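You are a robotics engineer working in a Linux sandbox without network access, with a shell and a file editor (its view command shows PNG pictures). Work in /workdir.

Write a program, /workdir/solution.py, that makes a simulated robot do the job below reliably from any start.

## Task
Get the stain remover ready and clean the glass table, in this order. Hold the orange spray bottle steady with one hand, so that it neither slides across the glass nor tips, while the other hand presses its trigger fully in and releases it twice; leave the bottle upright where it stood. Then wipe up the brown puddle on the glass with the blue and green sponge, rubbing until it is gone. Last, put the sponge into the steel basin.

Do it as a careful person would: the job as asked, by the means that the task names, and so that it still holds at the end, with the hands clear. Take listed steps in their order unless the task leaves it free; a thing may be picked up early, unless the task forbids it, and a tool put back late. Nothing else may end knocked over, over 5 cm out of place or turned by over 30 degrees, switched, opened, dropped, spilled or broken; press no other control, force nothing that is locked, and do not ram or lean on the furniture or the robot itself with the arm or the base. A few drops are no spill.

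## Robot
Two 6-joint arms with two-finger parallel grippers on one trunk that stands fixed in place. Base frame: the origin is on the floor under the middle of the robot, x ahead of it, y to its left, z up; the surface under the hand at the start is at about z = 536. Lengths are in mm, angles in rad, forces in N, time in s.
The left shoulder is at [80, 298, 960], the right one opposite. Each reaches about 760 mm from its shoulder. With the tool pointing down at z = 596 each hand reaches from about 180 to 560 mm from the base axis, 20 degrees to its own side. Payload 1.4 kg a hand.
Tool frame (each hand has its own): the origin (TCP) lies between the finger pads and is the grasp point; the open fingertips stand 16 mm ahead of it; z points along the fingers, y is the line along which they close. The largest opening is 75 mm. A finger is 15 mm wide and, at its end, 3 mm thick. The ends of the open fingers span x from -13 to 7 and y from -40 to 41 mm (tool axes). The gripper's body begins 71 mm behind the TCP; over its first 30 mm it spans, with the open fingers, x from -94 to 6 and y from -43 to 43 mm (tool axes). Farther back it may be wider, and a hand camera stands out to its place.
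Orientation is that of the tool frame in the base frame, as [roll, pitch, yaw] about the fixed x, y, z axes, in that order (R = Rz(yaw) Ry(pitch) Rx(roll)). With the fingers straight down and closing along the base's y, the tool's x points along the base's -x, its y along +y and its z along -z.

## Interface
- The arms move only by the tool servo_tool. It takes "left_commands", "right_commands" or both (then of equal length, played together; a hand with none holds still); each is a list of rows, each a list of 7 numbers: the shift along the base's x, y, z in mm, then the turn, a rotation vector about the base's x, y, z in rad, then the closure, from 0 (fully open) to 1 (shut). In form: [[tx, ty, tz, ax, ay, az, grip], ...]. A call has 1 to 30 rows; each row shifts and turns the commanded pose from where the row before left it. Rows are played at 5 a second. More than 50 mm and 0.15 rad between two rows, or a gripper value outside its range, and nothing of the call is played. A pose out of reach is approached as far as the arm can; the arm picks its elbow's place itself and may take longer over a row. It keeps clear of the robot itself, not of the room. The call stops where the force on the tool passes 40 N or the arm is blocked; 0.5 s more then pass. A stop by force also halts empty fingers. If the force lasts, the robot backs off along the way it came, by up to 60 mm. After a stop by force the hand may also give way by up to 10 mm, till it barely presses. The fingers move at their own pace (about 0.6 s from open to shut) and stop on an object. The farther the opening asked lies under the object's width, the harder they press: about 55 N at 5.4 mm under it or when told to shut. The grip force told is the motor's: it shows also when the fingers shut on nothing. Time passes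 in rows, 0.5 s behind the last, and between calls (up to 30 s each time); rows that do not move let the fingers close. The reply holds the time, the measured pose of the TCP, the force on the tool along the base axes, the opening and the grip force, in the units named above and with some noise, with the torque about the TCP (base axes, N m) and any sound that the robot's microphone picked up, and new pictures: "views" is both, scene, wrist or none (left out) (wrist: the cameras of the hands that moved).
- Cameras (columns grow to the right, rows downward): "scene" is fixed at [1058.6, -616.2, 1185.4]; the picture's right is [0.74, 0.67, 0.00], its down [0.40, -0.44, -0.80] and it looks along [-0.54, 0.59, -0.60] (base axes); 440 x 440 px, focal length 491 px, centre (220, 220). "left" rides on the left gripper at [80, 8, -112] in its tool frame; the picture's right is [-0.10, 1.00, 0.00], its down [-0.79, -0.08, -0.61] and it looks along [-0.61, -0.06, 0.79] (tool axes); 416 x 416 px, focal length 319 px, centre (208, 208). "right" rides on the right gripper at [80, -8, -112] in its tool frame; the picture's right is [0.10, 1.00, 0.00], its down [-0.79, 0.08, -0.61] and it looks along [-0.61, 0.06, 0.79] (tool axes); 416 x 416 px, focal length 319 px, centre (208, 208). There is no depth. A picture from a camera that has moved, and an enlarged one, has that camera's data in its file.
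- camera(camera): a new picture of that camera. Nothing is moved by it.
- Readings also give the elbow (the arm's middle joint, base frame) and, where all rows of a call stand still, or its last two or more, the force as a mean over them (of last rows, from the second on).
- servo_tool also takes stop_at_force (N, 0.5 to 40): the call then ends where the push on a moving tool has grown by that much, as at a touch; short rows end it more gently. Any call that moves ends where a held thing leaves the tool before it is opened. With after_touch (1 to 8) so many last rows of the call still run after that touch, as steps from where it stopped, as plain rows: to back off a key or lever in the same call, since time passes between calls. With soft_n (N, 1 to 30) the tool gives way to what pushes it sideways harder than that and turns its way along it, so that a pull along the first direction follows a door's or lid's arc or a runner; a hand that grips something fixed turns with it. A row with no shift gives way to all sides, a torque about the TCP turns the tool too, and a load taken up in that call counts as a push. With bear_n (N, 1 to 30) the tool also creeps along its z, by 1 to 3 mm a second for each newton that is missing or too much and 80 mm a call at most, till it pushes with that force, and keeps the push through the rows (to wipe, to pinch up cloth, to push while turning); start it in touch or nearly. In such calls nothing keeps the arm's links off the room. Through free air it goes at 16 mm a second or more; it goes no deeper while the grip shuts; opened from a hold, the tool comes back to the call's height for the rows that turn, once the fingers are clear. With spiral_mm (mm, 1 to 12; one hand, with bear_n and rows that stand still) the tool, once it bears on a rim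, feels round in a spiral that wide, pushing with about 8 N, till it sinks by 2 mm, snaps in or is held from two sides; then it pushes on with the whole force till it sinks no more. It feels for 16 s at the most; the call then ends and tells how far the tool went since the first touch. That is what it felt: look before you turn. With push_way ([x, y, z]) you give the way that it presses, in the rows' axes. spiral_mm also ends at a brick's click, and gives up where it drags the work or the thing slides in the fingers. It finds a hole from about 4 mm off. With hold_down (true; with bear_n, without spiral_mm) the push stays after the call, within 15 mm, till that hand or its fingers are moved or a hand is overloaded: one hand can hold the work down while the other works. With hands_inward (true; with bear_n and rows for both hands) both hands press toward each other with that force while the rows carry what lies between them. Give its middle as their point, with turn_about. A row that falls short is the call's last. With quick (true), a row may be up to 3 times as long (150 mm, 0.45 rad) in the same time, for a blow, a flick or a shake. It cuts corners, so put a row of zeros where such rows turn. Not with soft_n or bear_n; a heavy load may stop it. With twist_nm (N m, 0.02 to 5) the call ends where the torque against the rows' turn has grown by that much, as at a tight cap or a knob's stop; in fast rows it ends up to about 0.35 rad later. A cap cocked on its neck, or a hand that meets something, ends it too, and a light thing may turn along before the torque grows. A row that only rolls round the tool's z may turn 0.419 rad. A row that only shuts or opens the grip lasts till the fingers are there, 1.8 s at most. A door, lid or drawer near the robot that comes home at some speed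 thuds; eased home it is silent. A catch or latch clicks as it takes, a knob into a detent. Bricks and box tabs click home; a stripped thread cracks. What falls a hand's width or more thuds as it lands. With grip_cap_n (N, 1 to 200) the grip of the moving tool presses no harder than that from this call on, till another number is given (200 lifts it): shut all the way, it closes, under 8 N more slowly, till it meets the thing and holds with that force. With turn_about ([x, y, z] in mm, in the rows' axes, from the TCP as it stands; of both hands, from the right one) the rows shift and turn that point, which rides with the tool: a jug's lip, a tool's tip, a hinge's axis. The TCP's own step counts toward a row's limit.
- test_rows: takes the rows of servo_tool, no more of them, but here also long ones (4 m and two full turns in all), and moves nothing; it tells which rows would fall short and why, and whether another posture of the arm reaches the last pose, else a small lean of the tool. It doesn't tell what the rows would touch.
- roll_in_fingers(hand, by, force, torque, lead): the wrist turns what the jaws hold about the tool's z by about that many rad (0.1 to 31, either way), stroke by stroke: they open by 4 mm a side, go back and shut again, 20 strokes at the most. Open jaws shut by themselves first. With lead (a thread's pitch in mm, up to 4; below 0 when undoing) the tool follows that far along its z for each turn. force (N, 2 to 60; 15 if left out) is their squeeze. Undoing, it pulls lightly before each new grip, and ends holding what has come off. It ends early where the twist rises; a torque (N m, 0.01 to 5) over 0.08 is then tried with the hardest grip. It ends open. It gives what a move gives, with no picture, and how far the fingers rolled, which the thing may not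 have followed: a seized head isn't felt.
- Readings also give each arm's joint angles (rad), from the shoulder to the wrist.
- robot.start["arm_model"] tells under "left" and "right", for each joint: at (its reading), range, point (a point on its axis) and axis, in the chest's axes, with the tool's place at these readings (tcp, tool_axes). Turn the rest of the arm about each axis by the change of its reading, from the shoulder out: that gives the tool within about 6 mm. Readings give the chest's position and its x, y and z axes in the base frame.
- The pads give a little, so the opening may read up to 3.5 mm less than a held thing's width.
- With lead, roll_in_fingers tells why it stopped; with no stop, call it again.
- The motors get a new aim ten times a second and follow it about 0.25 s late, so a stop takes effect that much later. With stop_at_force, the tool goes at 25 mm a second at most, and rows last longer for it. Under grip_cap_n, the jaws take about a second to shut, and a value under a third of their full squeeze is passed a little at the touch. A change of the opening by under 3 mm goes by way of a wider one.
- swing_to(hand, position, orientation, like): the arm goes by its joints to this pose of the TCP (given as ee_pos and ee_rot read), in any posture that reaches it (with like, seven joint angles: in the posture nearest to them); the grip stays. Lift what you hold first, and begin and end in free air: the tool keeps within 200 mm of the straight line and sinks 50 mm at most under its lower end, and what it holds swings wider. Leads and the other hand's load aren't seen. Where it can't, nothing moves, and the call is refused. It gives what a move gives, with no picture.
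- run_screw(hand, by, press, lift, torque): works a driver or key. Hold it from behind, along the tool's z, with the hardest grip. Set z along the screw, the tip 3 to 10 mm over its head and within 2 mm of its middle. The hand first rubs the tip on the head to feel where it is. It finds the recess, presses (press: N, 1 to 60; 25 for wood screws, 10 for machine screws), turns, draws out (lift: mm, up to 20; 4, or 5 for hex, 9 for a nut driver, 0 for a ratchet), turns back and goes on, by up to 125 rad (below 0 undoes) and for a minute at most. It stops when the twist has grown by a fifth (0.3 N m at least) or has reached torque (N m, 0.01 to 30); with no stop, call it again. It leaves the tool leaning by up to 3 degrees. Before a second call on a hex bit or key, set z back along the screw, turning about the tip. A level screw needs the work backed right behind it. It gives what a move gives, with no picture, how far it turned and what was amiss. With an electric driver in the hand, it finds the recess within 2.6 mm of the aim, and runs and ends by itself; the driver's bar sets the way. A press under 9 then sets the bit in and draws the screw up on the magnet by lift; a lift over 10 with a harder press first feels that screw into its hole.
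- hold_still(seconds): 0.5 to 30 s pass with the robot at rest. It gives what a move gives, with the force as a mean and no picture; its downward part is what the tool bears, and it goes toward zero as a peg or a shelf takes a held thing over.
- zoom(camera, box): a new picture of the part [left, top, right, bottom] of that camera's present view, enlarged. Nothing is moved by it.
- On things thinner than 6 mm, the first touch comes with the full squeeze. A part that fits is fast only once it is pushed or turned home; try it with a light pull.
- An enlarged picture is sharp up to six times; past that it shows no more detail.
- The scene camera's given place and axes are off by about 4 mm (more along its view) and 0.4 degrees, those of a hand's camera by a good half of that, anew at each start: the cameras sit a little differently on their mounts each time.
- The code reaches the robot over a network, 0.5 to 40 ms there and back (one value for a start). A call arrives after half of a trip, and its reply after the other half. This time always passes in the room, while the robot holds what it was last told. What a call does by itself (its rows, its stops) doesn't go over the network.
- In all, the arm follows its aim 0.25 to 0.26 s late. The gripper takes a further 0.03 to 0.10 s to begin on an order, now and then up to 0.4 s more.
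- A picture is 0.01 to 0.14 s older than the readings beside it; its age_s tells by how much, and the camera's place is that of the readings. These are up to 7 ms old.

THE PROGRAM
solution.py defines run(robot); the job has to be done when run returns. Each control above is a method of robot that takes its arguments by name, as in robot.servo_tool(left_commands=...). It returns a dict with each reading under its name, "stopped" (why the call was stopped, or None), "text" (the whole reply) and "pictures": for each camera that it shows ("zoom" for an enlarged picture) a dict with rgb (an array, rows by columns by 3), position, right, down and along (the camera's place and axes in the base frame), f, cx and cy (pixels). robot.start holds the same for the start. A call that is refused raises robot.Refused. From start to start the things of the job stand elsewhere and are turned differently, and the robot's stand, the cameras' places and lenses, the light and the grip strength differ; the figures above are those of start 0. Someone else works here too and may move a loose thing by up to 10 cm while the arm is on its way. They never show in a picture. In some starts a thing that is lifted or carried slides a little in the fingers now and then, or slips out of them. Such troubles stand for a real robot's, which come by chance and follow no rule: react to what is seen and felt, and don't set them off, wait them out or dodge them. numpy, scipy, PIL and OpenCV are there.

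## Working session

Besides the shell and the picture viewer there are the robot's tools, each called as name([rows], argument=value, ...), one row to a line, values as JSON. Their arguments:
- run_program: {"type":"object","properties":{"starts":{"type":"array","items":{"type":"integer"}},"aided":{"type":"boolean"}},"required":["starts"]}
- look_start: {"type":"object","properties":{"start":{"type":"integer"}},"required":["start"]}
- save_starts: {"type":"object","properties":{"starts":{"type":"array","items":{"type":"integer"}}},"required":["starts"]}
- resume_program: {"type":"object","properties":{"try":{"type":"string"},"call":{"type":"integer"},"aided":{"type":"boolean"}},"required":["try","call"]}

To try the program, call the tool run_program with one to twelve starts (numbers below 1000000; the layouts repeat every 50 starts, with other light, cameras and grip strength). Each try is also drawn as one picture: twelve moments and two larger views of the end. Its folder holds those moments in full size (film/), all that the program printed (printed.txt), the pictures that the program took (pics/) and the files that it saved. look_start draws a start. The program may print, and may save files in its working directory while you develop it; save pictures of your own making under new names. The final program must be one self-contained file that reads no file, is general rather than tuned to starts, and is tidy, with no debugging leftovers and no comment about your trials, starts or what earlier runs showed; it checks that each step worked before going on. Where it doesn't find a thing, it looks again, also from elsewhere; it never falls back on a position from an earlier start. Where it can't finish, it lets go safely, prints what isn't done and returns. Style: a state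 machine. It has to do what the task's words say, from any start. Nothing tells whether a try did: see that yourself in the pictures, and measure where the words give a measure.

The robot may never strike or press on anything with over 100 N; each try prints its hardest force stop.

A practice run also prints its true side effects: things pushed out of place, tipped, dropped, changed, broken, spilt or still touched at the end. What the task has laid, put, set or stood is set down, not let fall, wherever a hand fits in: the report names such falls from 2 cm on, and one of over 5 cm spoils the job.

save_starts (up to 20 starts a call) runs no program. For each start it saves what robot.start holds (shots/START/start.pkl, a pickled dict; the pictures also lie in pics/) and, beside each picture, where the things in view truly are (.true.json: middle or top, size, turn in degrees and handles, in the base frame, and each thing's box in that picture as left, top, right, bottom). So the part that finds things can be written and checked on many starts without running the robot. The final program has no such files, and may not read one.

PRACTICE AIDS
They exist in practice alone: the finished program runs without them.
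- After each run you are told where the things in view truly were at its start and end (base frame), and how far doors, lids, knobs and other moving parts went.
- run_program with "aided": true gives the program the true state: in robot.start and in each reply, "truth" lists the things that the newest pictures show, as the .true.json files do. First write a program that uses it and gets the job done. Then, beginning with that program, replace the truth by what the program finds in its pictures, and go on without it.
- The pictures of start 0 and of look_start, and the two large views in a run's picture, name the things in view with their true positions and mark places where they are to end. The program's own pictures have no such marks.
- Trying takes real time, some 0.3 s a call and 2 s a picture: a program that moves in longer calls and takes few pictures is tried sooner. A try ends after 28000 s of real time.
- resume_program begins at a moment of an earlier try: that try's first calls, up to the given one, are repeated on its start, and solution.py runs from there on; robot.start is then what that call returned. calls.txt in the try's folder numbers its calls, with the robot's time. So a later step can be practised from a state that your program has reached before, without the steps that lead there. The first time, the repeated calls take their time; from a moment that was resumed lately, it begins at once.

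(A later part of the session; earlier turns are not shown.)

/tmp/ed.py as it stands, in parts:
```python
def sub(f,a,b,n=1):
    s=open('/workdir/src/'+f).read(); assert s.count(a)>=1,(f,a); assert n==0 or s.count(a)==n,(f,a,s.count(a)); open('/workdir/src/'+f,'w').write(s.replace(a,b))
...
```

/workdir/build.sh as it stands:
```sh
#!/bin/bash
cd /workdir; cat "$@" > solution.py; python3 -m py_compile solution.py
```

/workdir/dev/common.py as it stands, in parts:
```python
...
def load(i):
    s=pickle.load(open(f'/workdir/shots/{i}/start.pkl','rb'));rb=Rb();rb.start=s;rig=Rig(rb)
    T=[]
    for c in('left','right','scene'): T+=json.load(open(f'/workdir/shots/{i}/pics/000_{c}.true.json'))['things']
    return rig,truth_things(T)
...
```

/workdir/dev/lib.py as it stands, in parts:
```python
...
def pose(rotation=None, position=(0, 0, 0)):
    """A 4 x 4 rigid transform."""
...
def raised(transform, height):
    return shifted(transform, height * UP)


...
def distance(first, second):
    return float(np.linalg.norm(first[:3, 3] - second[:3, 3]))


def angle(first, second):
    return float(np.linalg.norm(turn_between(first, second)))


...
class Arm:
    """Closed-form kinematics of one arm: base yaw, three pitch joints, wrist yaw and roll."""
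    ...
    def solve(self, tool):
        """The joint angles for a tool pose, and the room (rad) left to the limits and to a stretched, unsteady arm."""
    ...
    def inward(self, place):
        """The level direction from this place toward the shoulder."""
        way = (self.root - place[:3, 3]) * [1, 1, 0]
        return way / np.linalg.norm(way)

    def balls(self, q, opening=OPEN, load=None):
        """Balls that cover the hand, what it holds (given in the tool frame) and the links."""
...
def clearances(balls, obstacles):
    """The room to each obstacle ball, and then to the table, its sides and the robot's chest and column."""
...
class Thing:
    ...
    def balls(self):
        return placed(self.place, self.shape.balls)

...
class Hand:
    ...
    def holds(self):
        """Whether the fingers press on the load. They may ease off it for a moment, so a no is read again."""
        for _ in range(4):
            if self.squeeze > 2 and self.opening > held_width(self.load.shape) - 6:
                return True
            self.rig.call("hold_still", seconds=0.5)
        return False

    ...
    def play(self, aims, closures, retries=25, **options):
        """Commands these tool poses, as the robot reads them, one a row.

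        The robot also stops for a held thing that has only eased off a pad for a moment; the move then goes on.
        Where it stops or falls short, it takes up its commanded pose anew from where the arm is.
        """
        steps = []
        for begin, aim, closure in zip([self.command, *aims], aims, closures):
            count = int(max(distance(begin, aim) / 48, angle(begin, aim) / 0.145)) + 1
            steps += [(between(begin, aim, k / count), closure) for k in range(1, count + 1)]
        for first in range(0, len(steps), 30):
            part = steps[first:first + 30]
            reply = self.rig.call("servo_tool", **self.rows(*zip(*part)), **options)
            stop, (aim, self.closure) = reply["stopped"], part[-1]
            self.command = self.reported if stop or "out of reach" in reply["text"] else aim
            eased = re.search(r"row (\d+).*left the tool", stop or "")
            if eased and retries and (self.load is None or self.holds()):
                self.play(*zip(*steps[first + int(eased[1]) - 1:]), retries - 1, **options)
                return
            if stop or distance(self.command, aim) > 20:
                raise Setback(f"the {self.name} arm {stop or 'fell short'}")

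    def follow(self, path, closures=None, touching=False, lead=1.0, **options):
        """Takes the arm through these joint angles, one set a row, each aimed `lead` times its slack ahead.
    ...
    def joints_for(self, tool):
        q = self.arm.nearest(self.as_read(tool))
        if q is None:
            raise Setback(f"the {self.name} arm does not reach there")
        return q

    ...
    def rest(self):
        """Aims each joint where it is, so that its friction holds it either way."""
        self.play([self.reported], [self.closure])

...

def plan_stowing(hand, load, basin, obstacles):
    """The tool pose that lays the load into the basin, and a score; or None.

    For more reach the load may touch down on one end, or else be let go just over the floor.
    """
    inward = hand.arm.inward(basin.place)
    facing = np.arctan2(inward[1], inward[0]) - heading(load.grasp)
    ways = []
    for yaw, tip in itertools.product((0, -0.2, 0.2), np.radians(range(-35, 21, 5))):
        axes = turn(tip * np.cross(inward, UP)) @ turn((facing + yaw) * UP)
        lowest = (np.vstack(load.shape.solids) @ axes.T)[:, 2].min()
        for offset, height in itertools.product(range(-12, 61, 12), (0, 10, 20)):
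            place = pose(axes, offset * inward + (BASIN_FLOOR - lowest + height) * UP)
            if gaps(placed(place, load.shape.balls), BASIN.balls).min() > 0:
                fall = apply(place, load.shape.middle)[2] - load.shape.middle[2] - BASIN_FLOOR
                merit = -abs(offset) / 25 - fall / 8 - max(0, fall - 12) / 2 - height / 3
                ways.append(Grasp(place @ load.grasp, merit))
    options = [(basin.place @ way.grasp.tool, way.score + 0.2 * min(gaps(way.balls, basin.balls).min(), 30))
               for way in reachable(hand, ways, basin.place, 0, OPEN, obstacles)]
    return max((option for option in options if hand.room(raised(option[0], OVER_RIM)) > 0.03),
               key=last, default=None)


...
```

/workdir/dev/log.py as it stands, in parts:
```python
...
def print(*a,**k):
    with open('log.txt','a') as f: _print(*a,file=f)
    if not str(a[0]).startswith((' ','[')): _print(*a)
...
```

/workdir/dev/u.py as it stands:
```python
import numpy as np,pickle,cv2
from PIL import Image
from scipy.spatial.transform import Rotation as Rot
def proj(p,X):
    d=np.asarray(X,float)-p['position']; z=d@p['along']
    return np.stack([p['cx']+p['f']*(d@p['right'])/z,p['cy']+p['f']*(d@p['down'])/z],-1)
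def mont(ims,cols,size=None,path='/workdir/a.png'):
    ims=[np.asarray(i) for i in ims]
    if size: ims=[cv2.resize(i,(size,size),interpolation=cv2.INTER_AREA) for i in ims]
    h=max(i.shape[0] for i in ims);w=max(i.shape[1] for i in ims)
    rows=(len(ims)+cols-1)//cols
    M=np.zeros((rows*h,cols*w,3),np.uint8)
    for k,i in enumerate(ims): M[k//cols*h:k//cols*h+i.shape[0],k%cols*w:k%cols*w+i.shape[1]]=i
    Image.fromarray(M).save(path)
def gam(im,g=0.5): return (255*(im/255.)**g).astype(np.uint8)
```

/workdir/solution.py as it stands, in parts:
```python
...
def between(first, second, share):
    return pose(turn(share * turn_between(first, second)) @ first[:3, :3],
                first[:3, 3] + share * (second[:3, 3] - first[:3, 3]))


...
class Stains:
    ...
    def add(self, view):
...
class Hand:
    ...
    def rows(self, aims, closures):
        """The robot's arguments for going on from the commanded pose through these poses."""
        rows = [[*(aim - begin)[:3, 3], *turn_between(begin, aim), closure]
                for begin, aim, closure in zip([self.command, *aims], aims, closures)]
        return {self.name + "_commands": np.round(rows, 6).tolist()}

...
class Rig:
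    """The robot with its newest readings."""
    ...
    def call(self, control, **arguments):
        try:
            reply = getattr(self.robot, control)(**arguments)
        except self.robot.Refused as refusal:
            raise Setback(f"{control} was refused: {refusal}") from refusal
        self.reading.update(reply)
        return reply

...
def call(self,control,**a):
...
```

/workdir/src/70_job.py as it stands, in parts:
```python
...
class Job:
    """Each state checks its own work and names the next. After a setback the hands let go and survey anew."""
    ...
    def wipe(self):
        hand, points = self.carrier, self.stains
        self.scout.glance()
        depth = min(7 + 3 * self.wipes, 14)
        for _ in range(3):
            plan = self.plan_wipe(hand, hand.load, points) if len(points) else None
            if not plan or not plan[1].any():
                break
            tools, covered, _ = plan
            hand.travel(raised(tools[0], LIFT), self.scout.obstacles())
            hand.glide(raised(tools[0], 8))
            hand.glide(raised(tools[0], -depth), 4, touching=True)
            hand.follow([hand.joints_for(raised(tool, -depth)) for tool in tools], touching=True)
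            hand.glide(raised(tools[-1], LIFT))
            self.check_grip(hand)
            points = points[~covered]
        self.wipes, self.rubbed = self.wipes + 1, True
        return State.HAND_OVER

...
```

View /workdir/runs/058_start176/film.png

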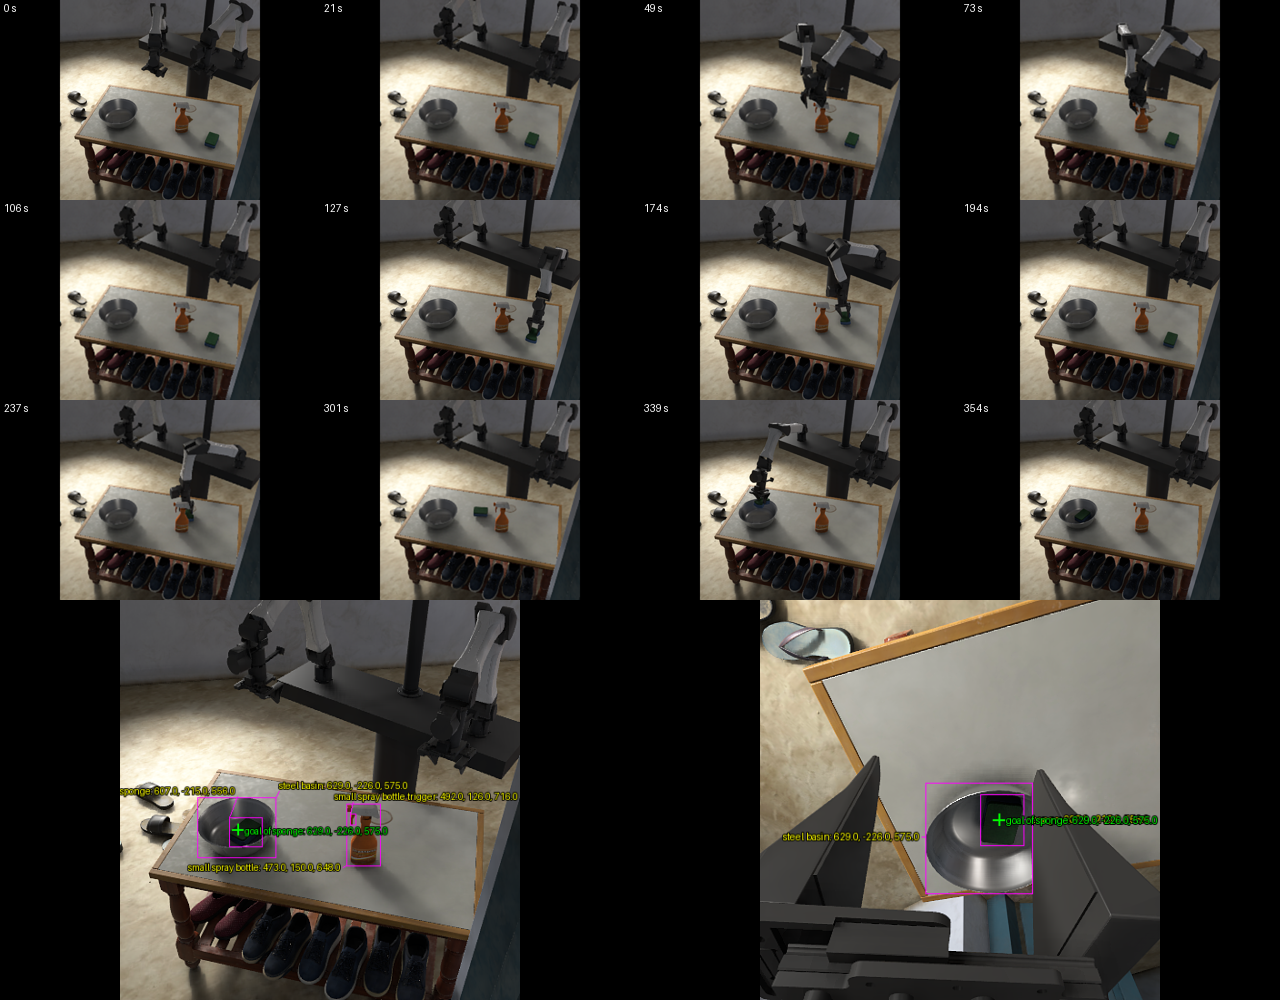

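```bash
cd /workdir/dev; cat ../src/[0-9]* > lib.py; cat common.py; grep -n "^11[0-4]\b\|^133" ../runs/058_start176/calls.txt | cut -c1-300; ls ../shots | tr '\n' ' '; cat > /tmp/t1.py <<'E'
import sys; sys.path.insert(0,'/workdir/dev')
from common import *
import lib
from lib import *
np.set_printoptions(suppress=True,precision=2,linewidth=200)
s=load(26)
s=s[0] if isinstance(s,tuple) else s
arm=Arm(s,'left')
R=Rotation.from_euler('xyz',[3.069,0.618,-2.679]).as_matrix()
far=np.array([[5000,0,0,1.]])
for p in [(370,45,545),(355,80,545),(340,110,545),(332,137,545),(320,170,545),(300,210,545)]:
    q,room=arm.solve(pose(R,p)); b=arm.balls(q,38)
    ch=np.linalg.norm(np.maximum(np.abs(b[:,:3] - (20, 0, 838)) - (150, 430, 38), 0), axis=1)-b[:,3]
    print(p,q,round(room,2),clearances(b,far)[1:],ch.argmin()-len(b))
print('actual')
for q in ([0.843,1.37,1.559,0.119,2.204,1.286],[0.817,1.365,1.672,0.3,2.349,1.213],[0.747,1.304,1.923,-0.038,2.316,1.126],[0.679,1.293,2.028,-0.051,2.306,1.014],[0.656,1.288,2.087,-0.152,2.293,0.995],[0.621,1.288,2.192,-0.358,2.265,0.974]):
    b=arm.balls(np.array(q),38)
    ch=np.linalg.norm(np.maximum(np.abs(b[:,:3] - (20, 0, 838)) - (150, 430, 38), 0), axis=1)-b[:,3]
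    print(q,clearances(b,far)[1:],ch.argmin()-len(b),b[ch.argmin()])
E
python3 /tmp/t1.py
```

```text
from lib import *
from u import *
import pickle,json,time
np.set_printoptions(suppress=True,precision=0,linewidth=200)
class Rb: pass
def fakezoom(p,pt,half):
    v=View(p);c=v.project(pt);r=half*v.focal/v.depth(pt);k=220/r
    M=np.array([[k,0,220-k*(c[0]-.5)-.5],[0,k,220-k*(c[1]-.5)-.5]]);q=dict(p);q['rgb']=cv2.warpAffine(p['rgb'],M,(440,440),flags=cv2.INTER_CUBIC)
    q['f']=p['f']*k;q['cx']=220+k*(p['cx']-c[0]);q['cy']=220+k*(p['cy']-c[1]);return q
def truth_things(T):
    T={t['name']:t for t in T};o={}
    if 'small spray bottle' in T:
        b=T['small spray bottle'];B=standing(*b['centre'][:2],np.radians(b['yaw']+180));o['bottle']=Thing(BOTTLE,shifted(B,-8.3*B[:3,0]))
    if 'sponge' in T:
        k=np.array(T['sponge']['corners']);e=max((k[1]-k[0],k[2]-k[1]),key=lambda e:np.linalg.norm(e[:2]));o['sponge']=Thing(SPONGES[0],standing(*T['sponge']['centre'][:2],np.arctan2(e[1],e[0])))
    if 'steel basin' in T: o['basin']=Thing(BASIN,standing(*T['steel basin']['centre'][:2],0))
    return o
def load(i):
    s=pickle.load(open(f'/workdir/shots/{i}/start.pkl','rb'));rb=Rb();rb.start=s;rig=Rig(rb)
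    T=[]
    for c in('left','right','scene'): T+=json.load(open(f'/workdir/shots/{i}/pics/000_{c}.true.json'))['things']
    return rig,truth_things(T)
def pic(path):
    j=json.load(open(path[:-4]+'.json'));j['rgb']=np.array(Image.open(path).convert('RGB'));return j
def draw(rgb,v,shape,places):
    im=gam(np.asarray(rgb),.75).copy()
    for P,c in zip(places,((0,255,255),(255,0,255),(255,255,0))):
        for u in v.project(apply(P,outline(shape,v,P,3)[0])): cv2.circle(im,tuple(np.floor(u).astype(int).tolist()),0,c,-1)
    return im
110:110 134.6 s servo_tool
111:111 135.9 s servo_tool
112:112 137.5 s servo_tool
113:113 143.3 s servo_tool
114:114 144.7 s servo_tool
133:133 174.0 s servo_tool
0 1 10 11 12 13 14 15 16 17 18 19 2 20 21 22 23 24 25 26 27 28 29 3 4 5 6 7 8 9 Traceback (most recent call last):
  File "/tmp/t1.py", line 8, in <module>
    arm=Arm(s,'left')
  File "/workdir/dev/lib.py", line 135, in __init__
    model = start["arm_model"][name]
            ~~~~~^^^^^^^^^^^^^
TypeError: 'Rig' object is not subscriptable
```

```bash
cd /workdir/dev; sed -i "s/^arm=Arm(s,'left')/arm=s.left.arm/" /tmp/t1.py; python3 /tmp/t1.py; ls ../runs/058_start176/pics | tail -50 | tr '\n' ' '
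```

```text
(370, 45, 545) [0.84 1.39 1.56 0.09 2.19 1.3 ] 0.67 [ -7.95 323.77  60.21 113.54] -1
(355, 80, 545) [ 0.81  1.34  1.76 -0.08  2.18  1.25] 0.72 [ -7.95 319.32  66.62 119.12] -1
(340, 110, 545) [ 0.78  1.31  1.92 -0.23  2.18  1.22] 0.75 [ -7.95 315.53  69.75 113.84] -8
(332, 137, 545) [ 0.73  1.3   2.03 -0.37  2.17  1.16] 0.76 [ -7.95 310.44  59.99 113.47] -8
(320, 170, 545) [ 0.67  1.31  2.16 -0.54  2.16  1.09] 0.75 [ -7.95 303.63  45.67 115.96] -8
(300, 210, 545) [ 0.59  1.34  2.31 -0.78  2.14  0.99] 0.72 [ -7.95 294.45  23.03 122.03] -8
actual
[0.843, 1.37, 1.559, 0.119, 2.204, 1.286] [ -0.53 323.61  62.33 113.14] -1 [159.35 188.39 986.33  48.  ]
[0.817, 1.365, 1.672, 0.3, 2.349, 1.213] [  2.98 320.89  62.97 112.84] -1 [162.12 191.11 986.97  48.  ]
[0.747, 1.304, 1.923, -0.038, 2.316, 1.126] [  0.46 312.2   70.8  117.09] -1 [168.1 199.8 994.8  48. ]
[0.679, 1.293, 2.028, -0.051, 2.306, 1.014] [  2.56 304.38  70.66 121.8 ] -8 [285.05 118.28 780.66  46.  ]
[0.656, 1.288, 2.087, -0.152, 2.293, 0.995] [  1.03 301.61  63.67 124.31] -8 [278.09 132.03 781.47  46.  ]
[0.621, 1.288, 2.192, -0.358, 2.265, 0.974] [ -1.29 297.49  47.94 126.95] -8 [262.33 155.15 782.68  46.  ]
186_left.json 186_left.png 188_left.json 188_left.png 194_left.json 194_left.png 199_scene.json 199_scene.png 200_zoom.json 200_zoom.png 201_zoom.json 201_zoom.png 231_scene.json 231_scene.png 232_zoom.json 232_zoom.png 233_zoom.json 233_zoom.png 234_zoom.json 234_zoom.png 237_left.json 237_left.png 243_scene.json 243_scene.png 244_zoom.json 244_zoom.png 245_zoom.json 245_zoom.png 246_right.json 246_right.png 249_right.json 249_right.png 251_right.json 251_right.png 253_right.json 253_right.png 260_scene.json 260_scene.png 261_zoom.json 261_zoom.png 262_zoom.json 262_zoom.png 270_scene.json 270_scene.png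 271_zoom.json 271_zoom.png 272_zoom.json 272_zoom.png 273_zoom.json 273_zoom.png 
```

```bash
cd /workdir; cp solution.py /tmp/sol_058.py; cat > /tmp/exp.py <<'E'

def run(robot):
    rig=Rig(robot); h=rig.left
    R=Rotation.from_euler('xyz',[3.069,0.618,-2.679]).as_matrix()
    ps=[(370,45,600),(370,45,545),(355,80,545),(340,110,545),(332,137,545),(320,170,545),(300,210,545)]
    for k in range(2,len(ps)+1):
        aims=[between(h.command,pose(R,ps[0]),s/6) for s in range(1,7)]+[pose(R,p) for p in ps[1:k]]
        print(k,ps[k-1],rig.call('test_rows',**h.rows(aims,[0.5]*len(aims)))['text'])
    for dx in (0,20,40,60,80):
        aims=[between(h.command,pose(R,ps[0]),s/6) for s in range(1,7)]+[pose(R,np.add(p,(dx,0,0))) for p in ps[1:]]
        print('dx',dx,rig.call('test_rows',**h.rows(aims,[0.5]*len(aims)))['text'])
E
./build.sh src/[0-9]* /tmp/exp.py
```

```text
(no output)
```

run_program(starts=[176], aided=true)

```text
start 176: the program ran to its end; ended at 0 s after 11 calls; force stops 0; side effects: sponge was laid on the spill, not wiped over it; picture: runs/059_start176/film.png
truly, at the start (base frame, mm): small spray bottle middle [475.0, 150.0, 648.0], turned 129.0 degrees; small spray bottle trigger middle [494.0, 127.0, 716.0], turned to -0.0 degrees (shut 0.0, open 20.0); sponge middle [443.0, 357.0, 552.0]; steel basin middle [629.0, -226.0, 575.0], turned 16.0 degrees
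truly, at the end (base frame, mm): small spray bottle middle [475.0, 150.0, 648.0], turned 129.0 degrees; small spray bottle trigger middle [494.0, 127.0, 716.0], turned to -0.0 degrees (shut 0.0, open 20.0); sponge middle [443.0, 357.0, 552.0]; steel basin middle [629.0, -226.0, 575.0], turned 16.0 degrees
truly, parts that move: small spray bottle trigger turns from 0 (shut) to 20 (open) degrees: -0 at the start, -0 to -0 on the way, -0 at the end
2 (370, 45, 545) left hand would fall short: row 5, 6, 7 (row 5: the arm would meet the other arm; short by 35.0 mm and 0.087 rad; another posture of the arm reaches the last pose)
3 (355, 80, 545) left hand would fall short: row 5, 6, 7 (row 5: the arm would meet the other arm; short by 35.0 mm and 0.087 rad; another posture of the arm reaches the last pose)
4 (340, 110, 545) left hand would fall short: row 5, 6, 7 (row 5: the arm would meet the other arm; short by 35.0 mm and 0.087 rad; another posture of the arm reaches the last pose)
5 (332, 137, 545) left hand would fall short: row 5, 6, 7 (row 5: the arm would meet the other arm; short by 35.0 mm and 0.087 rad; another posture of the arm reaches the last pose)
6 (320, 170, 545) left hand would fall short: row 5, 6, 7 (row 5: the arm would meet the other arm; short by 35.0 mm and 0.087 rad; another posture of the arm reaches the last pose)
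7 (300, 210, 545) left hand would fall short: row 5, 6, 7 (row 5: the arm would meet the other arm; short by 35.0 mm and 0.087 rad; another posture of the arm reaches the last pose)
dx 0 left hand would fall short: row 5, 6, 7 (row 5: the arm would meet the other arm; short by 35.0 mm and 0.087 rad; another posture of the arm reaches the last pose)
dx 20 left hand would fall short: row 5, 6, 7 (row 5: the arm would meet the other arm; short by 35.0 mm and 0.087 rad; another posture of the arm reaches the last pose)
dx 40 left hand would fall short: row 5, 6, 7 (row 5: the arm would meet the other arm; short by 35.0 mm and 0.087 rad; another posture of the arm reaches the last pose)
dx 60 left hand would fall short: row 5, 6, 7 (row 5: the arm would meet the other arm; short by 35.0 mm and 0.087 rad; another posture of the arm reaches the last pose)
dx 80 left hand would fall short: row 5, 6, 7 (row 5: the arm would meet the other arm; short by 35.0 mm and 0.087 rad; another posture of the arm reaches the last pose)
```

View /workdir/runs/058_start176/film/06_174s.png

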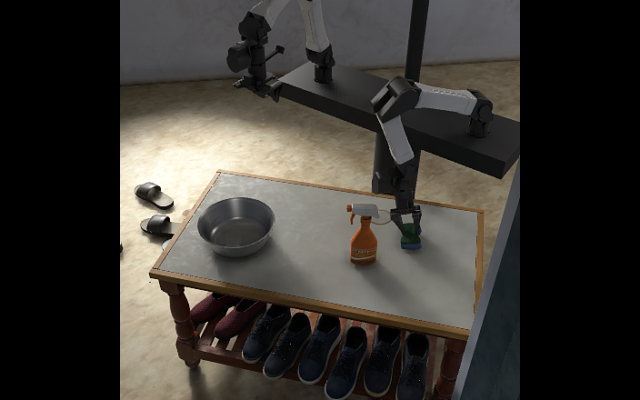

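```bash
cd /workdir; sed -i 's/    rig=Rig(robot); h=rig.left/    rig=Rig(robot); h=rig.left; Scout(rig).park(rig.right)/' /tmp/exp.py; ./build.sh src/[0-9]* /tmp/exp.py
```

```text
(no output)
```

run_program(starts=[176], aided=true)

```text
start 176: the program ran to its end; ended at 3 s after 13 calls; force stops 0; side effects: sponge was laid on the spill, not wiped over it; picture: runs/060_start176/film.png
truly, at the start (base frame, mm): small spray bottle middle [475.0, 150.0, 648.0], turned 129.0 degrees; small spray bottle trigger middle [494.0, 127.0, 716.0], turned to -0.0 degrees (shut 0.0, open 20.0); sponge middle [443.0, 357.0, 552.0]; steel basin middle [629.0, -226.0, 575.0], turned 16.0 degrees
truly, at the end (base frame, mm): small spray bottle middle [475.0, 150.0, 648.0], turned 129.0 degrees; small spray bottle trigger middle [494.0, 127.0, 716.0], turned to -0.0 degrees (shut 0.0, open 20.0); sponge middle [443.0, 357.0, 552.0]; steel basin middle [629.0, -226.0, 575.0], turned 16.0 degrees
truly, parts that move: small spray bottle trigger turns from 0 (shut) to 20 (open) degrees: -0 at the start, -0 to -0 on the way, -0 at the end
2 (370, 45, 545) every row is in reach
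3 (355, 80, 545) every row is in reach
4 (340, 110, 545) every row is in reach
5 (332, 137, 545) every row is in reach
6 (320, 170, 545) every row is in reach
7 (300, 210, 545) every row is in reach
dx 0 every row is in reach
dx 20 every row is in reach
dx 40 every row is in reach
dx 60 every row is in reach
dx 80 every row is in reach
```

```bash
cd /workdir; cp /tmp/sol_058.py solution.py; cat > dev/wstat.py <<'E'
import sys,re,glob,numpy as np
from scipy.spatial.transform import Rotation as Ro
np.set_printoptions(suppress=True,precision=2,linewidth=220)
def nums(s): return np.array([float(x) for x in re.findall(r'-?\d+\.?\d*',s)])
for pat in sys.argv[1:]:
  for d in sorted(glob.glob(f'/workdir/runs/{pat}*')):
    try: L=open(d+'/moves.txt').read().splitlines(); G=open(d+'/log.txt').read()
    except: continue
    st=[(int(a),b) for a,b in re.findall(r'^\[(\d+)\] t=\d+ (\w+)',G,re.M)]
    M=[]
    for l in L:
        m=re.match(r'(\d+) (\w+) (\d+) sum \[(.*?)\] \[(.*?)\] from \[(.*?)\] pos \[(.*?)\] rot \[(.*?)\] q \[(.*?)\] F \[(.*?)\] (\S+) (\S+) ?(.*)',l)
        M.append(dict(n=int(m[1]),h=m[2],rows=int(m[3]),sum=nums(m[4]),fr=nums(m[6]),pos=nums(m[7]),R=Ro.from_euler('xyz',nums(m[8])),q=nums(m[9]),F=nums(m[10]),stop=m[13]))
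    for k,(n,name) in enumerate(st):
        if name!='wipe': continue
        end=st[k+1][0] if k+1<len(st) else 9999
        W=[m for m in M if n<m['n']<=end]
        i=next((i for i,m in enumerate(W) if m['rows']<=8 and -25<m['sum'][2]<-10 and abs(m['sum'][0])<6),None)
        if i is None: continue
        pre,touch=W[i-1],W[i]; S=[]
        for m in W[i+1:]:
            if m['sum'][2]>30: break
            S.append(m)
        if not S: continue
        dev=[np.degrees((m['R']*pre['R'].inv()).magnitude()) for m in S]
        z=pre['R'].as_matrix()[:,2]; q=pre['q']; pitch=np.degrees(q[1]+q[3]+q[4]-np.pi/2)
        free=[m for m in S if not m['stop']]
        print(f"{d[-12:]} {touch['h'][0]} at{touch['pos'].round()} tilt{np.degrees(np.arccos(-z[2])):3.0f} pitch{pitch:4.0f} yaw{np.degrees(q[5]-np.pi/2):4.0f} roll{np.degrees(q[6]):4.0f} gap{touch['pos'][2]-touch['fr'][2]-touch['sum'][2]:5.1f} Fz{touch['F'][2]:5.1f} maxF{max([np.linalg.norm(m['F']) for m in free] or [0]):5.1f} maxdev{max(dev):5.1f} stops{sum(bool(m['stop']) for m in S)}")
E
python3 dev/wstat.py 055 056 057 058
```

```text
057_start124 l at[347.  45. 564.] tilt 22 pitch  68 yaw   2 roll   8 gap  9.3 Fz 10.3 maxF  4.8 maxdev  3.4 stops0
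057_start125 l at[350. 102. 560.] tilt 23 pitch  68 yaw   6 roll  20 gap  7.7 Fz  9.1 maxF  6.4 maxdev  2.7 stops0
057_start126 l at[378.  51. 555.] tilt 25 pitch  84 yaw  25 roll  69 gap 13.7 Fz 10.5 maxF 20.2 maxdev 17.5 stops2
057_start127 l at[343.  52. 560.] tilt  2 pitch  91 yaw  -1 roll   8 gap 12.1 Fz  8.8 maxF  7.4 maxdev  2.5 stops0
057_start128 l at[317. 142. 565.] tilt 13 pitch  77 yaw   3 roll  17 gap  6.7 Fz  8.7 maxF  9.1 maxdev  3.6 stops0
057_start129 l at[433. 158. 553.] tilt 15 pitch  75 yaw  -4 roll  -8 gap  9.4 Fz  9.8 maxF  6.1 maxdev  2.9 stops0
057_start153 l at[426. 149. 561.] tilt 21 pitch  69 yaw  -1 roll  -7 gap  8.3 Fz  5.5 maxF  3.8 maxdev  2.8 stops0
057_start157 l at[431. 156. 560.] tilt 11 pitch  81 yaw  -6 roll -10 gap 10.7 Fz  3.2 maxF  6.9 maxdev  3.2 stops0
057_start160 l at[431. 151. 558.] tilt 28 pitch  62 yaw  -3 roll  -8 gap  9.4 Fz 10.2 maxF  3.9 maxdev  3.9 stops0
057_start165 l at[402. 181. 560.] tilt  2 pitch  92 yaw   1 roll  19 gap 10.8 Fz  6.0 maxF  8.4 maxdev  3.7 stops0
057_start167 l at[349. 111. 564.] tilt  3 pitch  88 yaw   2 roll  21 gap 16.1 Fz -1.1 maxF 14.6 maxdev  4.7 stops2
057_start169 l at[467. 119. 557.] tilt  5 pitch  85 yaw  -1 roll  -4 gap 12.5 Fz  7.4 maxF  9.8 maxdev  2.5 stops0
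058_start126 l at[378.  51. 555.] tilt 25 pitch  84 yaw  24 roll  69 gap 14.2 Fz 10.9 maxF 31.7 maxdev 20.3 stops4
058_start151 l at[442. 119. 563.] tilt 20 pitch  73 yaw -11 roll -33 gap 11.1 Fz  8.0 maxF 10.3 maxdev  5.3 stops0
058_start168 l at[382. 188. 559.] tilt  5 pitch  92 yaw   4 roll  31 gap  9.4 Fz  6.4 maxF 10.7 maxdev  2.9 stops0
058_start171 l at[347.  46. 565.] tilt 39 pitch  52 yaw   6 roll  12 gap  9.2 Fz  8.0 maxF 10.1 maxdev  5.3 stops1
058_start174 l at[348.  48. 561.] tilt 13 pitch  77 yaw   0 roll   7 gap  9.6 Fz  8.7 maxF  7.1 maxdev  2.7 stops0
058_start176 l at[374.  45. 552.] tilt 36 pitch  84 yaw  35 roll  74 gap 14.6 Fz 13.6 maxF 10.5 maxdev 29.6 stops21
058_start176 l at[357.  34. 557.] tilt 15 pitch  87 yaw  15 roll  70 gap 12.1 Fz  9.5 maxF 17.3 maxdev 12.5 stops0
058_start177 l at[348.  53. 562.] tilt  2 pitch  91 yaw  -1 roll   7 gap 13.5 Fz  8.5 maxF 11.6 maxdev  3.0 stops0
058_start226 l at[355.  31. 557.] tilt 15 pitch  88 yaw  15 roll  71 gap 12.2 Fz 10.6 maxF 19.0 maxdev 18.4 stops0
058_start226 r at[380. 118. 565.] tilt 34 pitch  56 yaw   3 roll  10 gap 20.1 Fz 14.1 maxF  4.8 maxdev  3.1 stops0
```

```bash
cd /workdir; cp -r src /tmp/src_058; cat /tmp/ed.py; PYTHONPATH=/tmp python3 - <<'E'
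from ed import sub
sub('62_sponge.py','''def plan_stowing(hand, load, basin, obstacles):''','''def pressed_down(arm, tools, depth):
    """The aims that bear on the table along these tool poses. Strokes away from the shoulder dig in, so they ease."""
    for before, tool in itertools.pairwise(tools):
        outward = (before - tool)[:3, 3] @ arm.inward(tool) / max(distance(before, tool), 1)
        yield raised(tool, np.interp(outward, (0.3, 0.9), (0, 11)) - depth)


def plan_stowing(hand, load, basin, obstacles):''')
sub('70_job.py','''            hand.follow([hand.joints_for(raised(tool, -depth)) for tool in tools], touching=True)''','''            hand.follow([hand.joints_for(aim) for aim in pressed_down(hand.arm, tools, depth)], touching=True)''')
sub('50_motion.py','''            if eased and retries and (self.load is None or self.holds()):
                self.play(*zip(*steps[first + int(eased[1]) - 1:]), retries - 1, **options)
                return
''','''            rest = steps[first + int(eased[1]) - 1:] if eased and retries else None
            if rest and angle(self.reported, rest[0][0]) < 0.35 and (self.load is None or self.holds()):
                self.play(*zip(*rest), retries - 1, **options)
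                return
''')
sub('50_motion.py','''        The robot also stops for a held thing that has only eased off a pad for a moment; the move then goes on.
        Where it stops or falls short, it takes up its commanded pose anew from where the arm is.''','''        The robot also stops for a held thing that has only eased off a pad for a moment; unless the hand is stuck,
        the move then goes on. Where it stops or falls short, it takes up its commanded pose anew from where it is.''')
E
cat > /tmp/skip.py <<'E'

_init=Job.__init__
def _i(self,robot):
    _init(self,robot); self.presses=2
Job.__init__=_i
E
./build.sh src/[0-9]* dev/log.py /tmp/skip.py; cd dev; cat ../src/[0-9]* > lib.py; python3 tsee.py 058_start171:145 058_start174:24 058_start174:26; grep -n -B14 -A3 "^Setback" ../runs/058_start171/log.txt ../runs/058_start174/log.txt | cut -c1-260
```

```text
def sub(f,a,b,n=1):
    s=open('/workdir/src/'+f).read(); assert s.count(a)>=1,(f,a); assert n==0 or s.count(a)==n,(f,a,s.count(a)); open('/workdir/src/'+f,'w').write(s.replace(a,b))
def between(f,a,b,new):
    s=open('/workdir/src/'+f).read(); i=s.index(a); j=s.index(b,i); open('/workdir/src/'+f,'w').write(s[:i]+new+s[j:])
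../runs/058_start171/log.txt-59-[114] t=150 hand_over
../runs/058_start171/log.txt-60-     set down at [500. -10. 552.] tip 0 gap 91
../runs/058_start171/log.txt-61-     [125] fit blue-green 32 scene [506.2 -11.9] 0.97
../runs/058_start171/log.txt-62-     [125] fit blue-green 62 scene [517.4  -8.8] 0.45
../runs/058_start171/log.txt-63-[125] t=172 inspect
../runs/058_start171/log.txt-64-    stains 0 
../runs/058_start171/log.txt-65-[126] t=172 pick
../runs/058_start171/log.txt-66-     [130] fit blue-green 32 scene [506.2 -11.8] 0.97
../runs/058_start171/log.txt-67-     [131] see right blue-green [0.97, 0.97] c0.94 d[ -1.  -10.7  -5.5] r[-1.8  0.8  0.2] rel[-88.4   3.1 114.1] sh[-12.    2.1  -3.1] tw[ 0.4 -7.7  0. ]
../runs/058_start171/log.txt-68-     home right [-6.   0.  22.4] z [0.5, 0.0, -0.87]  room0.06 gap282
../runs/058_start171/log.txt-69-     [134] see right blue-green [0.98, 0.98] c0.95 d[ 1.7 -1.4 -6.3] r[-0.2  0.1 -0. ] rel[-35.5   2.8  75.9] sh[-12.2  10.1   1.6] tw[ 2.2 -8.5 -0.3]
../runs/058_start171/log.txt-70-     [137] see right blue-green [0.98] c0.95 d[-0.4  2.7 -1.2] r[ 0.2 -0.1  0.2] rel[-22.6  -1.   53.7] sh[-12.2  10.1   1.6] tw[ 2.2 -8.5 -0.3]
../runs/058_start171/log.txt-71-     [145] see right blue-green [0.36] c0.65 d[ 0.4 -0.   1.6] r[-0.1 -0.2  0. ] rel[-1.   4.8 29.9] sh[-12.2  10.1   1.6] tw[ 2.2 -8.5 -0.3]
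../runs/058_start171/log.txt-72-    left 74.7 0.0 shift[-11.2  -2.8   2.4] twist[ 1.8 -2.7 -0.5]
../runs/058_start171/log.txt:73:Setback while picking up the sponge: the right hand does not see the blue-green thing where it was
../runs/058_start171/log.txt-74-     [147] fit orange 224 scene [ 392.2 -122.4] 0.90
../runs/058_start171/log.txt-75-     [147] rim [ 666. -216.] 0.81
../runs/058_start171/log.txt-76-     [148] rim [ 666. -216.] 0.79
--
../runs/058_start174/log.txt-3-     [7] rim [ 658. -270.] 0.81
../runs/058_start174/log.txt-4-     [8] rim [ 658. -270.] 0.78
../runs/058_start174/log.txt-5-     [10] fit blue-green 32 scene [538.3 149.3] 0.98
../runs/058_start174/log.txt-6-     [10] fit blue-green 62 scene [552.9 152.3] 0.49
../runs/058_start174/log.txt-7-[10] t=4 aim
../runs/058_start174/log.txt-8-     [15] fit orange 224 scene [ 450.6 -127.5] 0.86
../runs/058_start174/log.txt-9-     [16] see left orange [0.82, 0.88] c0.83 d[ -9.4 -14.1   0.8] r[-1.4  0.7 -2.2] rel[  7.9  44.1 179.2] sh[0. 0. 0.] tw[0. 0. 0.]
../runs/058_start174/log.txt-10-     [20] fit orange 224 scene [ 450.5 -127.5] 0.87
../runs/058_start174/log.txt-11-     [21] see right orange [0.85, 0.85] c0.80 d[-10.  -12.7   1.2] r[-1.8  5.5  1. ] rel[ 15.   -0.4 301.6] sh[0. 0. 0.] tw[0. 0. 0.]
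../runs/058_start174/log.txt-12-[21] t=41 take_hold
../runs/058_start174/log.txt-13-     home right [ 17.9   0.  216. ] z [-0.17, -0.0, -0.98]  room0.46 gap29
../runs/058_start174/log.txt-14-     [24] see right orange [0.61, 0.61] c0.48 d[-0.6  0.8  0.1] r[0.4 0.3 0.8] rel[ 27.7  -0.2 271.3] sh[-4.1  7.8 -0.2] tw[ 1.8 -5.5 -1. ]
../runs/058_start174/log.txt-15-     [26] see right orange [0.44] c0.37 d[0.1 0.4 0.2] r[ 0.1 -0.1  0.2] rel[ 23.7   1.  256.2] sh[-4.1  7.8 -0.2] tw[ 1.8 -5.5 -1. ]
../runs/058_start174/log.txt-16-    holder right 75.1 0.0
../runs/058_start174/log.txt:17:Setback while taking hold of the bottle: the right hand does not see the orange thing where it was
../runs/058_start174/log.txt-18-     [28] fit orange 224 scene [ 450.3 -127.6] 0.87
../runs/058_start174/log.txt-19-     [28] rim [ 658. -270.] 0.81
../runs/058_start174/log.txt-20-     [29] rim [ 658. -270.] 0.77
```

run_program(starts=[126,176,226,26], aided=true)

```text
start 126: the program ran to its end; ended at 169 s after 103 calls; force stops 0; side effects: none; picture: runs/061_start126/film.png
truly, at the start (base frame, mm): small spray bottle middle [475.0, 151.0, 648.0], turned 129.0 degrees; small spray bottle trigger middle [494.0, 127.0, 716.0], turned to -0.0 degrees (shut 0.0, open 20.0); sponge middle [443.0, 357.0, 552.0]; steel basin middle [629.0, -226.0, 575.0], turned 16.0 degrees
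truly, at the end (base frame, mm): small spray bottle middle [475.0, 151.0, 648.0], turned 129.0 degrees; small spray bottle trigger middle [494.0, 127.0, 716.0], turned to -0.0 degrees (shut 0.0, open 20.0); sponge middle [565.0, -258.0, 556.0]; steel basin middle [583.0, -268.0, 575.0], turned 16.0 degrees
truly, parts that move: small spray bottle trigger turns from 0 (shut) to 20 (open) degrees: -0 at the start, -0 to -0 on the way, -0 at the end
The job is done.

start 176: the program ran to its end; ended at 173 s after 105 calls; force stops 0; side effects: none; picture: runs/061_start176/film.png
truly, at the start (base frame, mm): small spray bottle middle [475.0, 150.0, 648.0], turned 129.0 degrees; small spray bottle trigger middle [494.0, 127.0, 716.0], turned to -0.0 degrees (shut 0.0, open 20.0); sponge middle [443.0, 357.0, 552.0]; steel basin middle [629.0, -226.0, 575.0], turned 16.0 degrees
truly, at the end (base frame, mm): small spray bottle middle [475.0, 150.0, 648.0], turned 129.0 degrees; small spray bottle trigger middle [494.0, 127.0, 716.0], turned to -0.0 degrees (shut 0.0, open 20.0); sponge middle [609.0, -216.0, 556.0]; steel basin middle [629.0, -226.0, 575.0], turned 16.0 degrees
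truly, parts that move: small spray bottle trigger turns from 0 (shut) to 20 (open) degrees: -0 at the start, -0 to -0 on the way, -0 at the end
The job is done.

start 226: the program ran to its end; ended at 164 s after 99 calls; force stops 0; side effects: none; picture: runs/061_start226/film.png
truly, at the start (base frame, mm): small spray bottle middle [475.0, 150.0, 648.0], turned 129.0 degrees; small spray bottle trigger middle [494.0, 127.0, 716.0], turned to -0.0 degrees (shut 0.0, open 20.0); sponge middle [443.0, 357.0, 552.0]; steel basin middle [629.0, -226.0, 575.0], turned 16.0 degrees
truly, at the end (base frame, mm): small spray bottle middle [475.0, 150.0, 648.0], turned 129.0 degrees; small spray bottle trigger middle [494.0, 127.0, 716.0], turned to -0.0 degrees (shut 0.0, open 20.0); sponge middle [614.0, -223.0, 556.0]; steel basin middle [629.0, -226.0, 575.0], turned 16.0 degrees
truly, parts that move: small spray bottle trigger turns from 0 (shut) to 20 (open) degrees: -0 at the start, -0 to -0 on the way, -0 at the end
The job is done.

start 26: the program ran to its end; ended at 170 s after 102 calls; force stops 0; side effects: none; picture: runs/061_start26/film.png
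truly, at the start (base frame, mm): small spray bottle middle [475.0, 150.0, 648.0], turned 129.0 degrees; small spray bottle trigger middle [494.0, 127.0, 716.0], turned to -0.0 degrees (shut 0.0, open 20.0); sponge middle [443.0, 357.0, 552.0]; steel basin middle [629.0, -226.0, 575.0], turned 16.0 degrees
truly, at the end (base frame, mm): small spray bottle middle [475.0, 150.0, 648.0], turned 129.0 degrees; small spray bottle trigger middle [494.0, 127.0, 716.0], turned to -0.0 degrees (shut 0.0, open 20.0); sponge middle [614.0, -218.0, 556.0]; steel basin middle [629.0, -226.0, 575.0], turned 16.0 degrees
truly, parts that move: small spray bottle trigger turns from 0 (shut) to 20 (open) degrees: -0 at the start, -0 to -0 on the way, -0 at the end
The job is done.
```

```bash
cd /workdir; python3 dev/wstat.py 061; cut -c1-200 runs/061_start126/log.txt; grep -h "stains\|wipe plan" runs/061_start{176,226,26}/log.txt
```

```text
061_start126 l at[374.  50. 555.] tilt 25 pitch  84 yaw  25 roll  70 gap 14.0 Fz 11.3 maxF  5.7 maxdev  5.4 stops0
061_start176 l at[372.  50. 555.] tilt 25 pitch  84 yaw  25 roll  70 gap 13.7 Fz 10.0 maxF 10.9 maxdev  4.8 stops0
061_start226 l at[376.  47. 554.] tilt 25 pitch  84 yaw  24 roll  70 gap 13.0 Fz 12.1 maxF  8.6 maxdev  5.5 stops0
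/061_start26 l at[380.  48. 555.] tilt 25 pitch  84 yaw  24 roll  68 gap 13.4 Fz 10.9 maxF  5.3 maxdev  5.5 stops0
[0] t=0 survey
     [6] fit orange 224 scene [116.1 491.6] 0.57
     [7] fit orange 224 scene [472.2 154.8] 0.85
     [8] rim [ 630. -232.] 0.84
     [9] rim [ 630. -232.] 0.79
     [11] fit blue-green 32 scene [448.3 353.4] 0.98
     [11] fit blue-green 62 scene [469.6 352. ] 0.48
    bottle [472.2 154.8] err[ 2.5 -2.7] 1d basin [ 630. -232.] err[ 1. -6.] 0d sponge [448.3 353.4] err[ 5.3 -3.6] 0d B[475.0, 151.0, 648.0] 129.0 0
[11] t=5 find_puddle
     lookout for 4799 points
     [16] see right orange [0.87, 0.87] c0.76 d[-2.5 18.9 13.1] r[ 3.4 -0.2 -2.1] rel[  39.9 -219.1  296.6] sh[0. 0. 0.] tw[0. 0. 0.]
    stains 6216 [375.9 117.2 536. ]
[18] t=18 pick
     [22] fit blue-green 32 scene [448.3 353.4] 0.98
     [23] see left blue-green [0.98, 0.98] c0.95 d[-15.8   2.5  -9. ] r[ 0.   5.1 -1.4] rel[-80.   -2.9 118. ] sh[0. 0. 0.] tw[0. 0. 0.]
     home left [-6.   0.  22.4] z [0.5, 0.0, -0.87]  room0.80 gap541
     [26] see left blue-green [0.98, 0.98] c0.96 d[-0.2 -0.3 -2.5] r[-0.   0.2 -0.3] rel[-32.2  -0.1  71.9] sh[ 6.9 -4.3  2.5] tw[-0.  -5.1  1.4]
     [28] see left blue-green [0.97] c0.94 d[-0.6  0.2 -0.4] r[ 0.  -0.1 -0. ] rel[-22.6   0.   53.9] sh[ 6.9 -4.3  2.5] tw[-0.  -5.1  1.4]
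     [32] see left blue-green [0.93] c0.88 d[-0.5 -0.1 -0.7] r[-0.1  0.2  0.1] rel[-4.3 -0.3 23.8] sh[ 6.9 -4.3  2.5] tw[-0.  -5.1  1.4]
     miss [-2.2 -0.3 -0.4] [ 0.2 -0.3 -0.2]
    left 37.5 7.3 shift[ 6.9 -4.3  6.1] twist[ 0.1 -5.5  1.4]
[35] t=44 wipe
     [37] fit orange 224 scene [113.9 492.1] 0.57
     [38] fit orange 224 scene [472.3 154.8] 0.85
     [38] rim [ 630. -232.] 0.84
     [39] rim [ 630. -232.] 0.79
     wipe plan 1554 covered 1.0 rows 72
    B[475.0, 151.0, 648.0] 129.0 0 left 37.5 6.6 shift[ 6.9 -4.3  6.1] twist[ 0.1 -5.5  1.4]
[47] t=72 hand_over
     held sponge: believed [449.4 -59.5 594.9] true [438.0, -60.0, 587.0]
     set down at [450. -60. 552.] tip 0 gap 78
     [59] fit blue-green 32 scene [441.3 -66.4] 0.96
     [59] fit blue-green 62 scene [458. -57.] 0.72
    bottle [472.3 154.8] err[ 2.5 -2.6] 1d basin [ 630. -232.] err[ 1. -6.] 0d sponge [441.3 -66.4] err[ 1.3 -3.4] -1d
[59] t=111 inspect
     lookout for 2100 points
     [63] see left orange [0.84, 0.84] c0.81 d[ 8.7  0.6 11.9] r[ 0.3 -1.4 -0.5] rel[-215.6 -130.5  294.4] sh[ 6.9 -4.3  6.1] tw[ 0.1 -5.5  1.4]
    stains 0 
[65] t=118 pick
     [69] fit blue-green 32 scene [441.2 -66.4] 0.96
     [70] see right blue-green [0.96, 0.96] c0.91 d[ 6.3 -4.4 -1. ] r[-1.7 -1.9  0.7] rel[-41.6  -1.8 134.2] sh[  9.4 -15.8  -2.3] tw[-3.4  0.2  2.1]
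     home right [-4.8  0.  22. ] z [0.17, 0.0, -0.98]  room0.60 gap307
     [73] see right blue-green [0.96, 0.96] c0.93 d[-0.6 -0.8  0.8] r[-0.1 -0.  -0. ] rel[-14.6  -2.1  75.2] sh[  6.6 -15.1  -3. ] tw[-1.7  2.1  1.5]
     [75] see right blue-green [0.97] c0.93 d[-0.3 -0.4  0. ] r[0.  0.1 0. ] rel[-10.5   0.   56.3] sh[  6.6 -15.1  -3. ] tw[-1.7  2.1  1.5]
     [77] see right blue-green [0.97] c0.93 d[ 0.2 -0.7 -0.1] r[ 0.2 -0.1 -0.1] rel[-4.5 -0.4 22. ] sh[  6.6 -15.1  -3. ] tw[-1.7  2.1  1.5]
     miss [-0.3 -0.4 -0. ] [-0.4  0.3  0.4]
    right 38.0 8.3 shift[  6.6 -15.1  -3.8] twist[-1.9  2.   1.5]
[80] t=144 stow
     [84] fit orange 224 scene [123.5 490.2] 0.56
     [85] fit orange 224 scene [472.2 154.7] 0.90
     [85] rim [ 584. -276.] 0.76
     [86] rim [ 584. -274.] 0.73
    bottle [472.2 154.7] err[ 2.4 -2.7] 1d basin [ 584. -274.] err[ 1. -6.] 0d
[86] t=149 stow
     [90] fit orange 224 scene [472.2 154.7] 0.90
     [90] rim [ 584. -276.] 0.76
     [91] rim [ 584. -274.] 0.72
     held sponge: believed [ 569.9 -273.8  670.7] true [562.0, -258.0, 664.0]
     set down at [ 570.6 -274.7  558.9] tip 5 gap 32
    bottle [472.2 154.7] err[ 2.4 -2.7] 1d basin [ 584. -274.] err[ 1. -6.] 0d sponge [ 572.  -274.6] err[  7.  -16.6] 1d
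[99] t=167 verify
     [101] fit orange 224 scene [472.2 154.7] 0.90
     [101] rim [ 584. -276.] 0.84
     [102] rim [ 584. -274.] 0.76
    bottle [472.2 154.7] err[ 2.4 -2.7] 1d basin [ 584. -274.] err[ 1. -6.] 0d sponge [ 572.  -274.6] err[  7.  -16.6] 1d B[475.0, 151.0, 648.0] 129.0 0
The job is done.
    stains 6028 [373.  120.1 536. ]
     wipe plan 1507 covered 1.0 rows 72
    stains 0 
    stains 6376 [371.1 116.6 536. ]
     wipe plan 1594 covered 1.0 rows 78
    stains 0 
    stains 6112 [366.6 123.6 536. ]
     wipe plan 1528 covered 1.0 rows 78
    stains 0 
```

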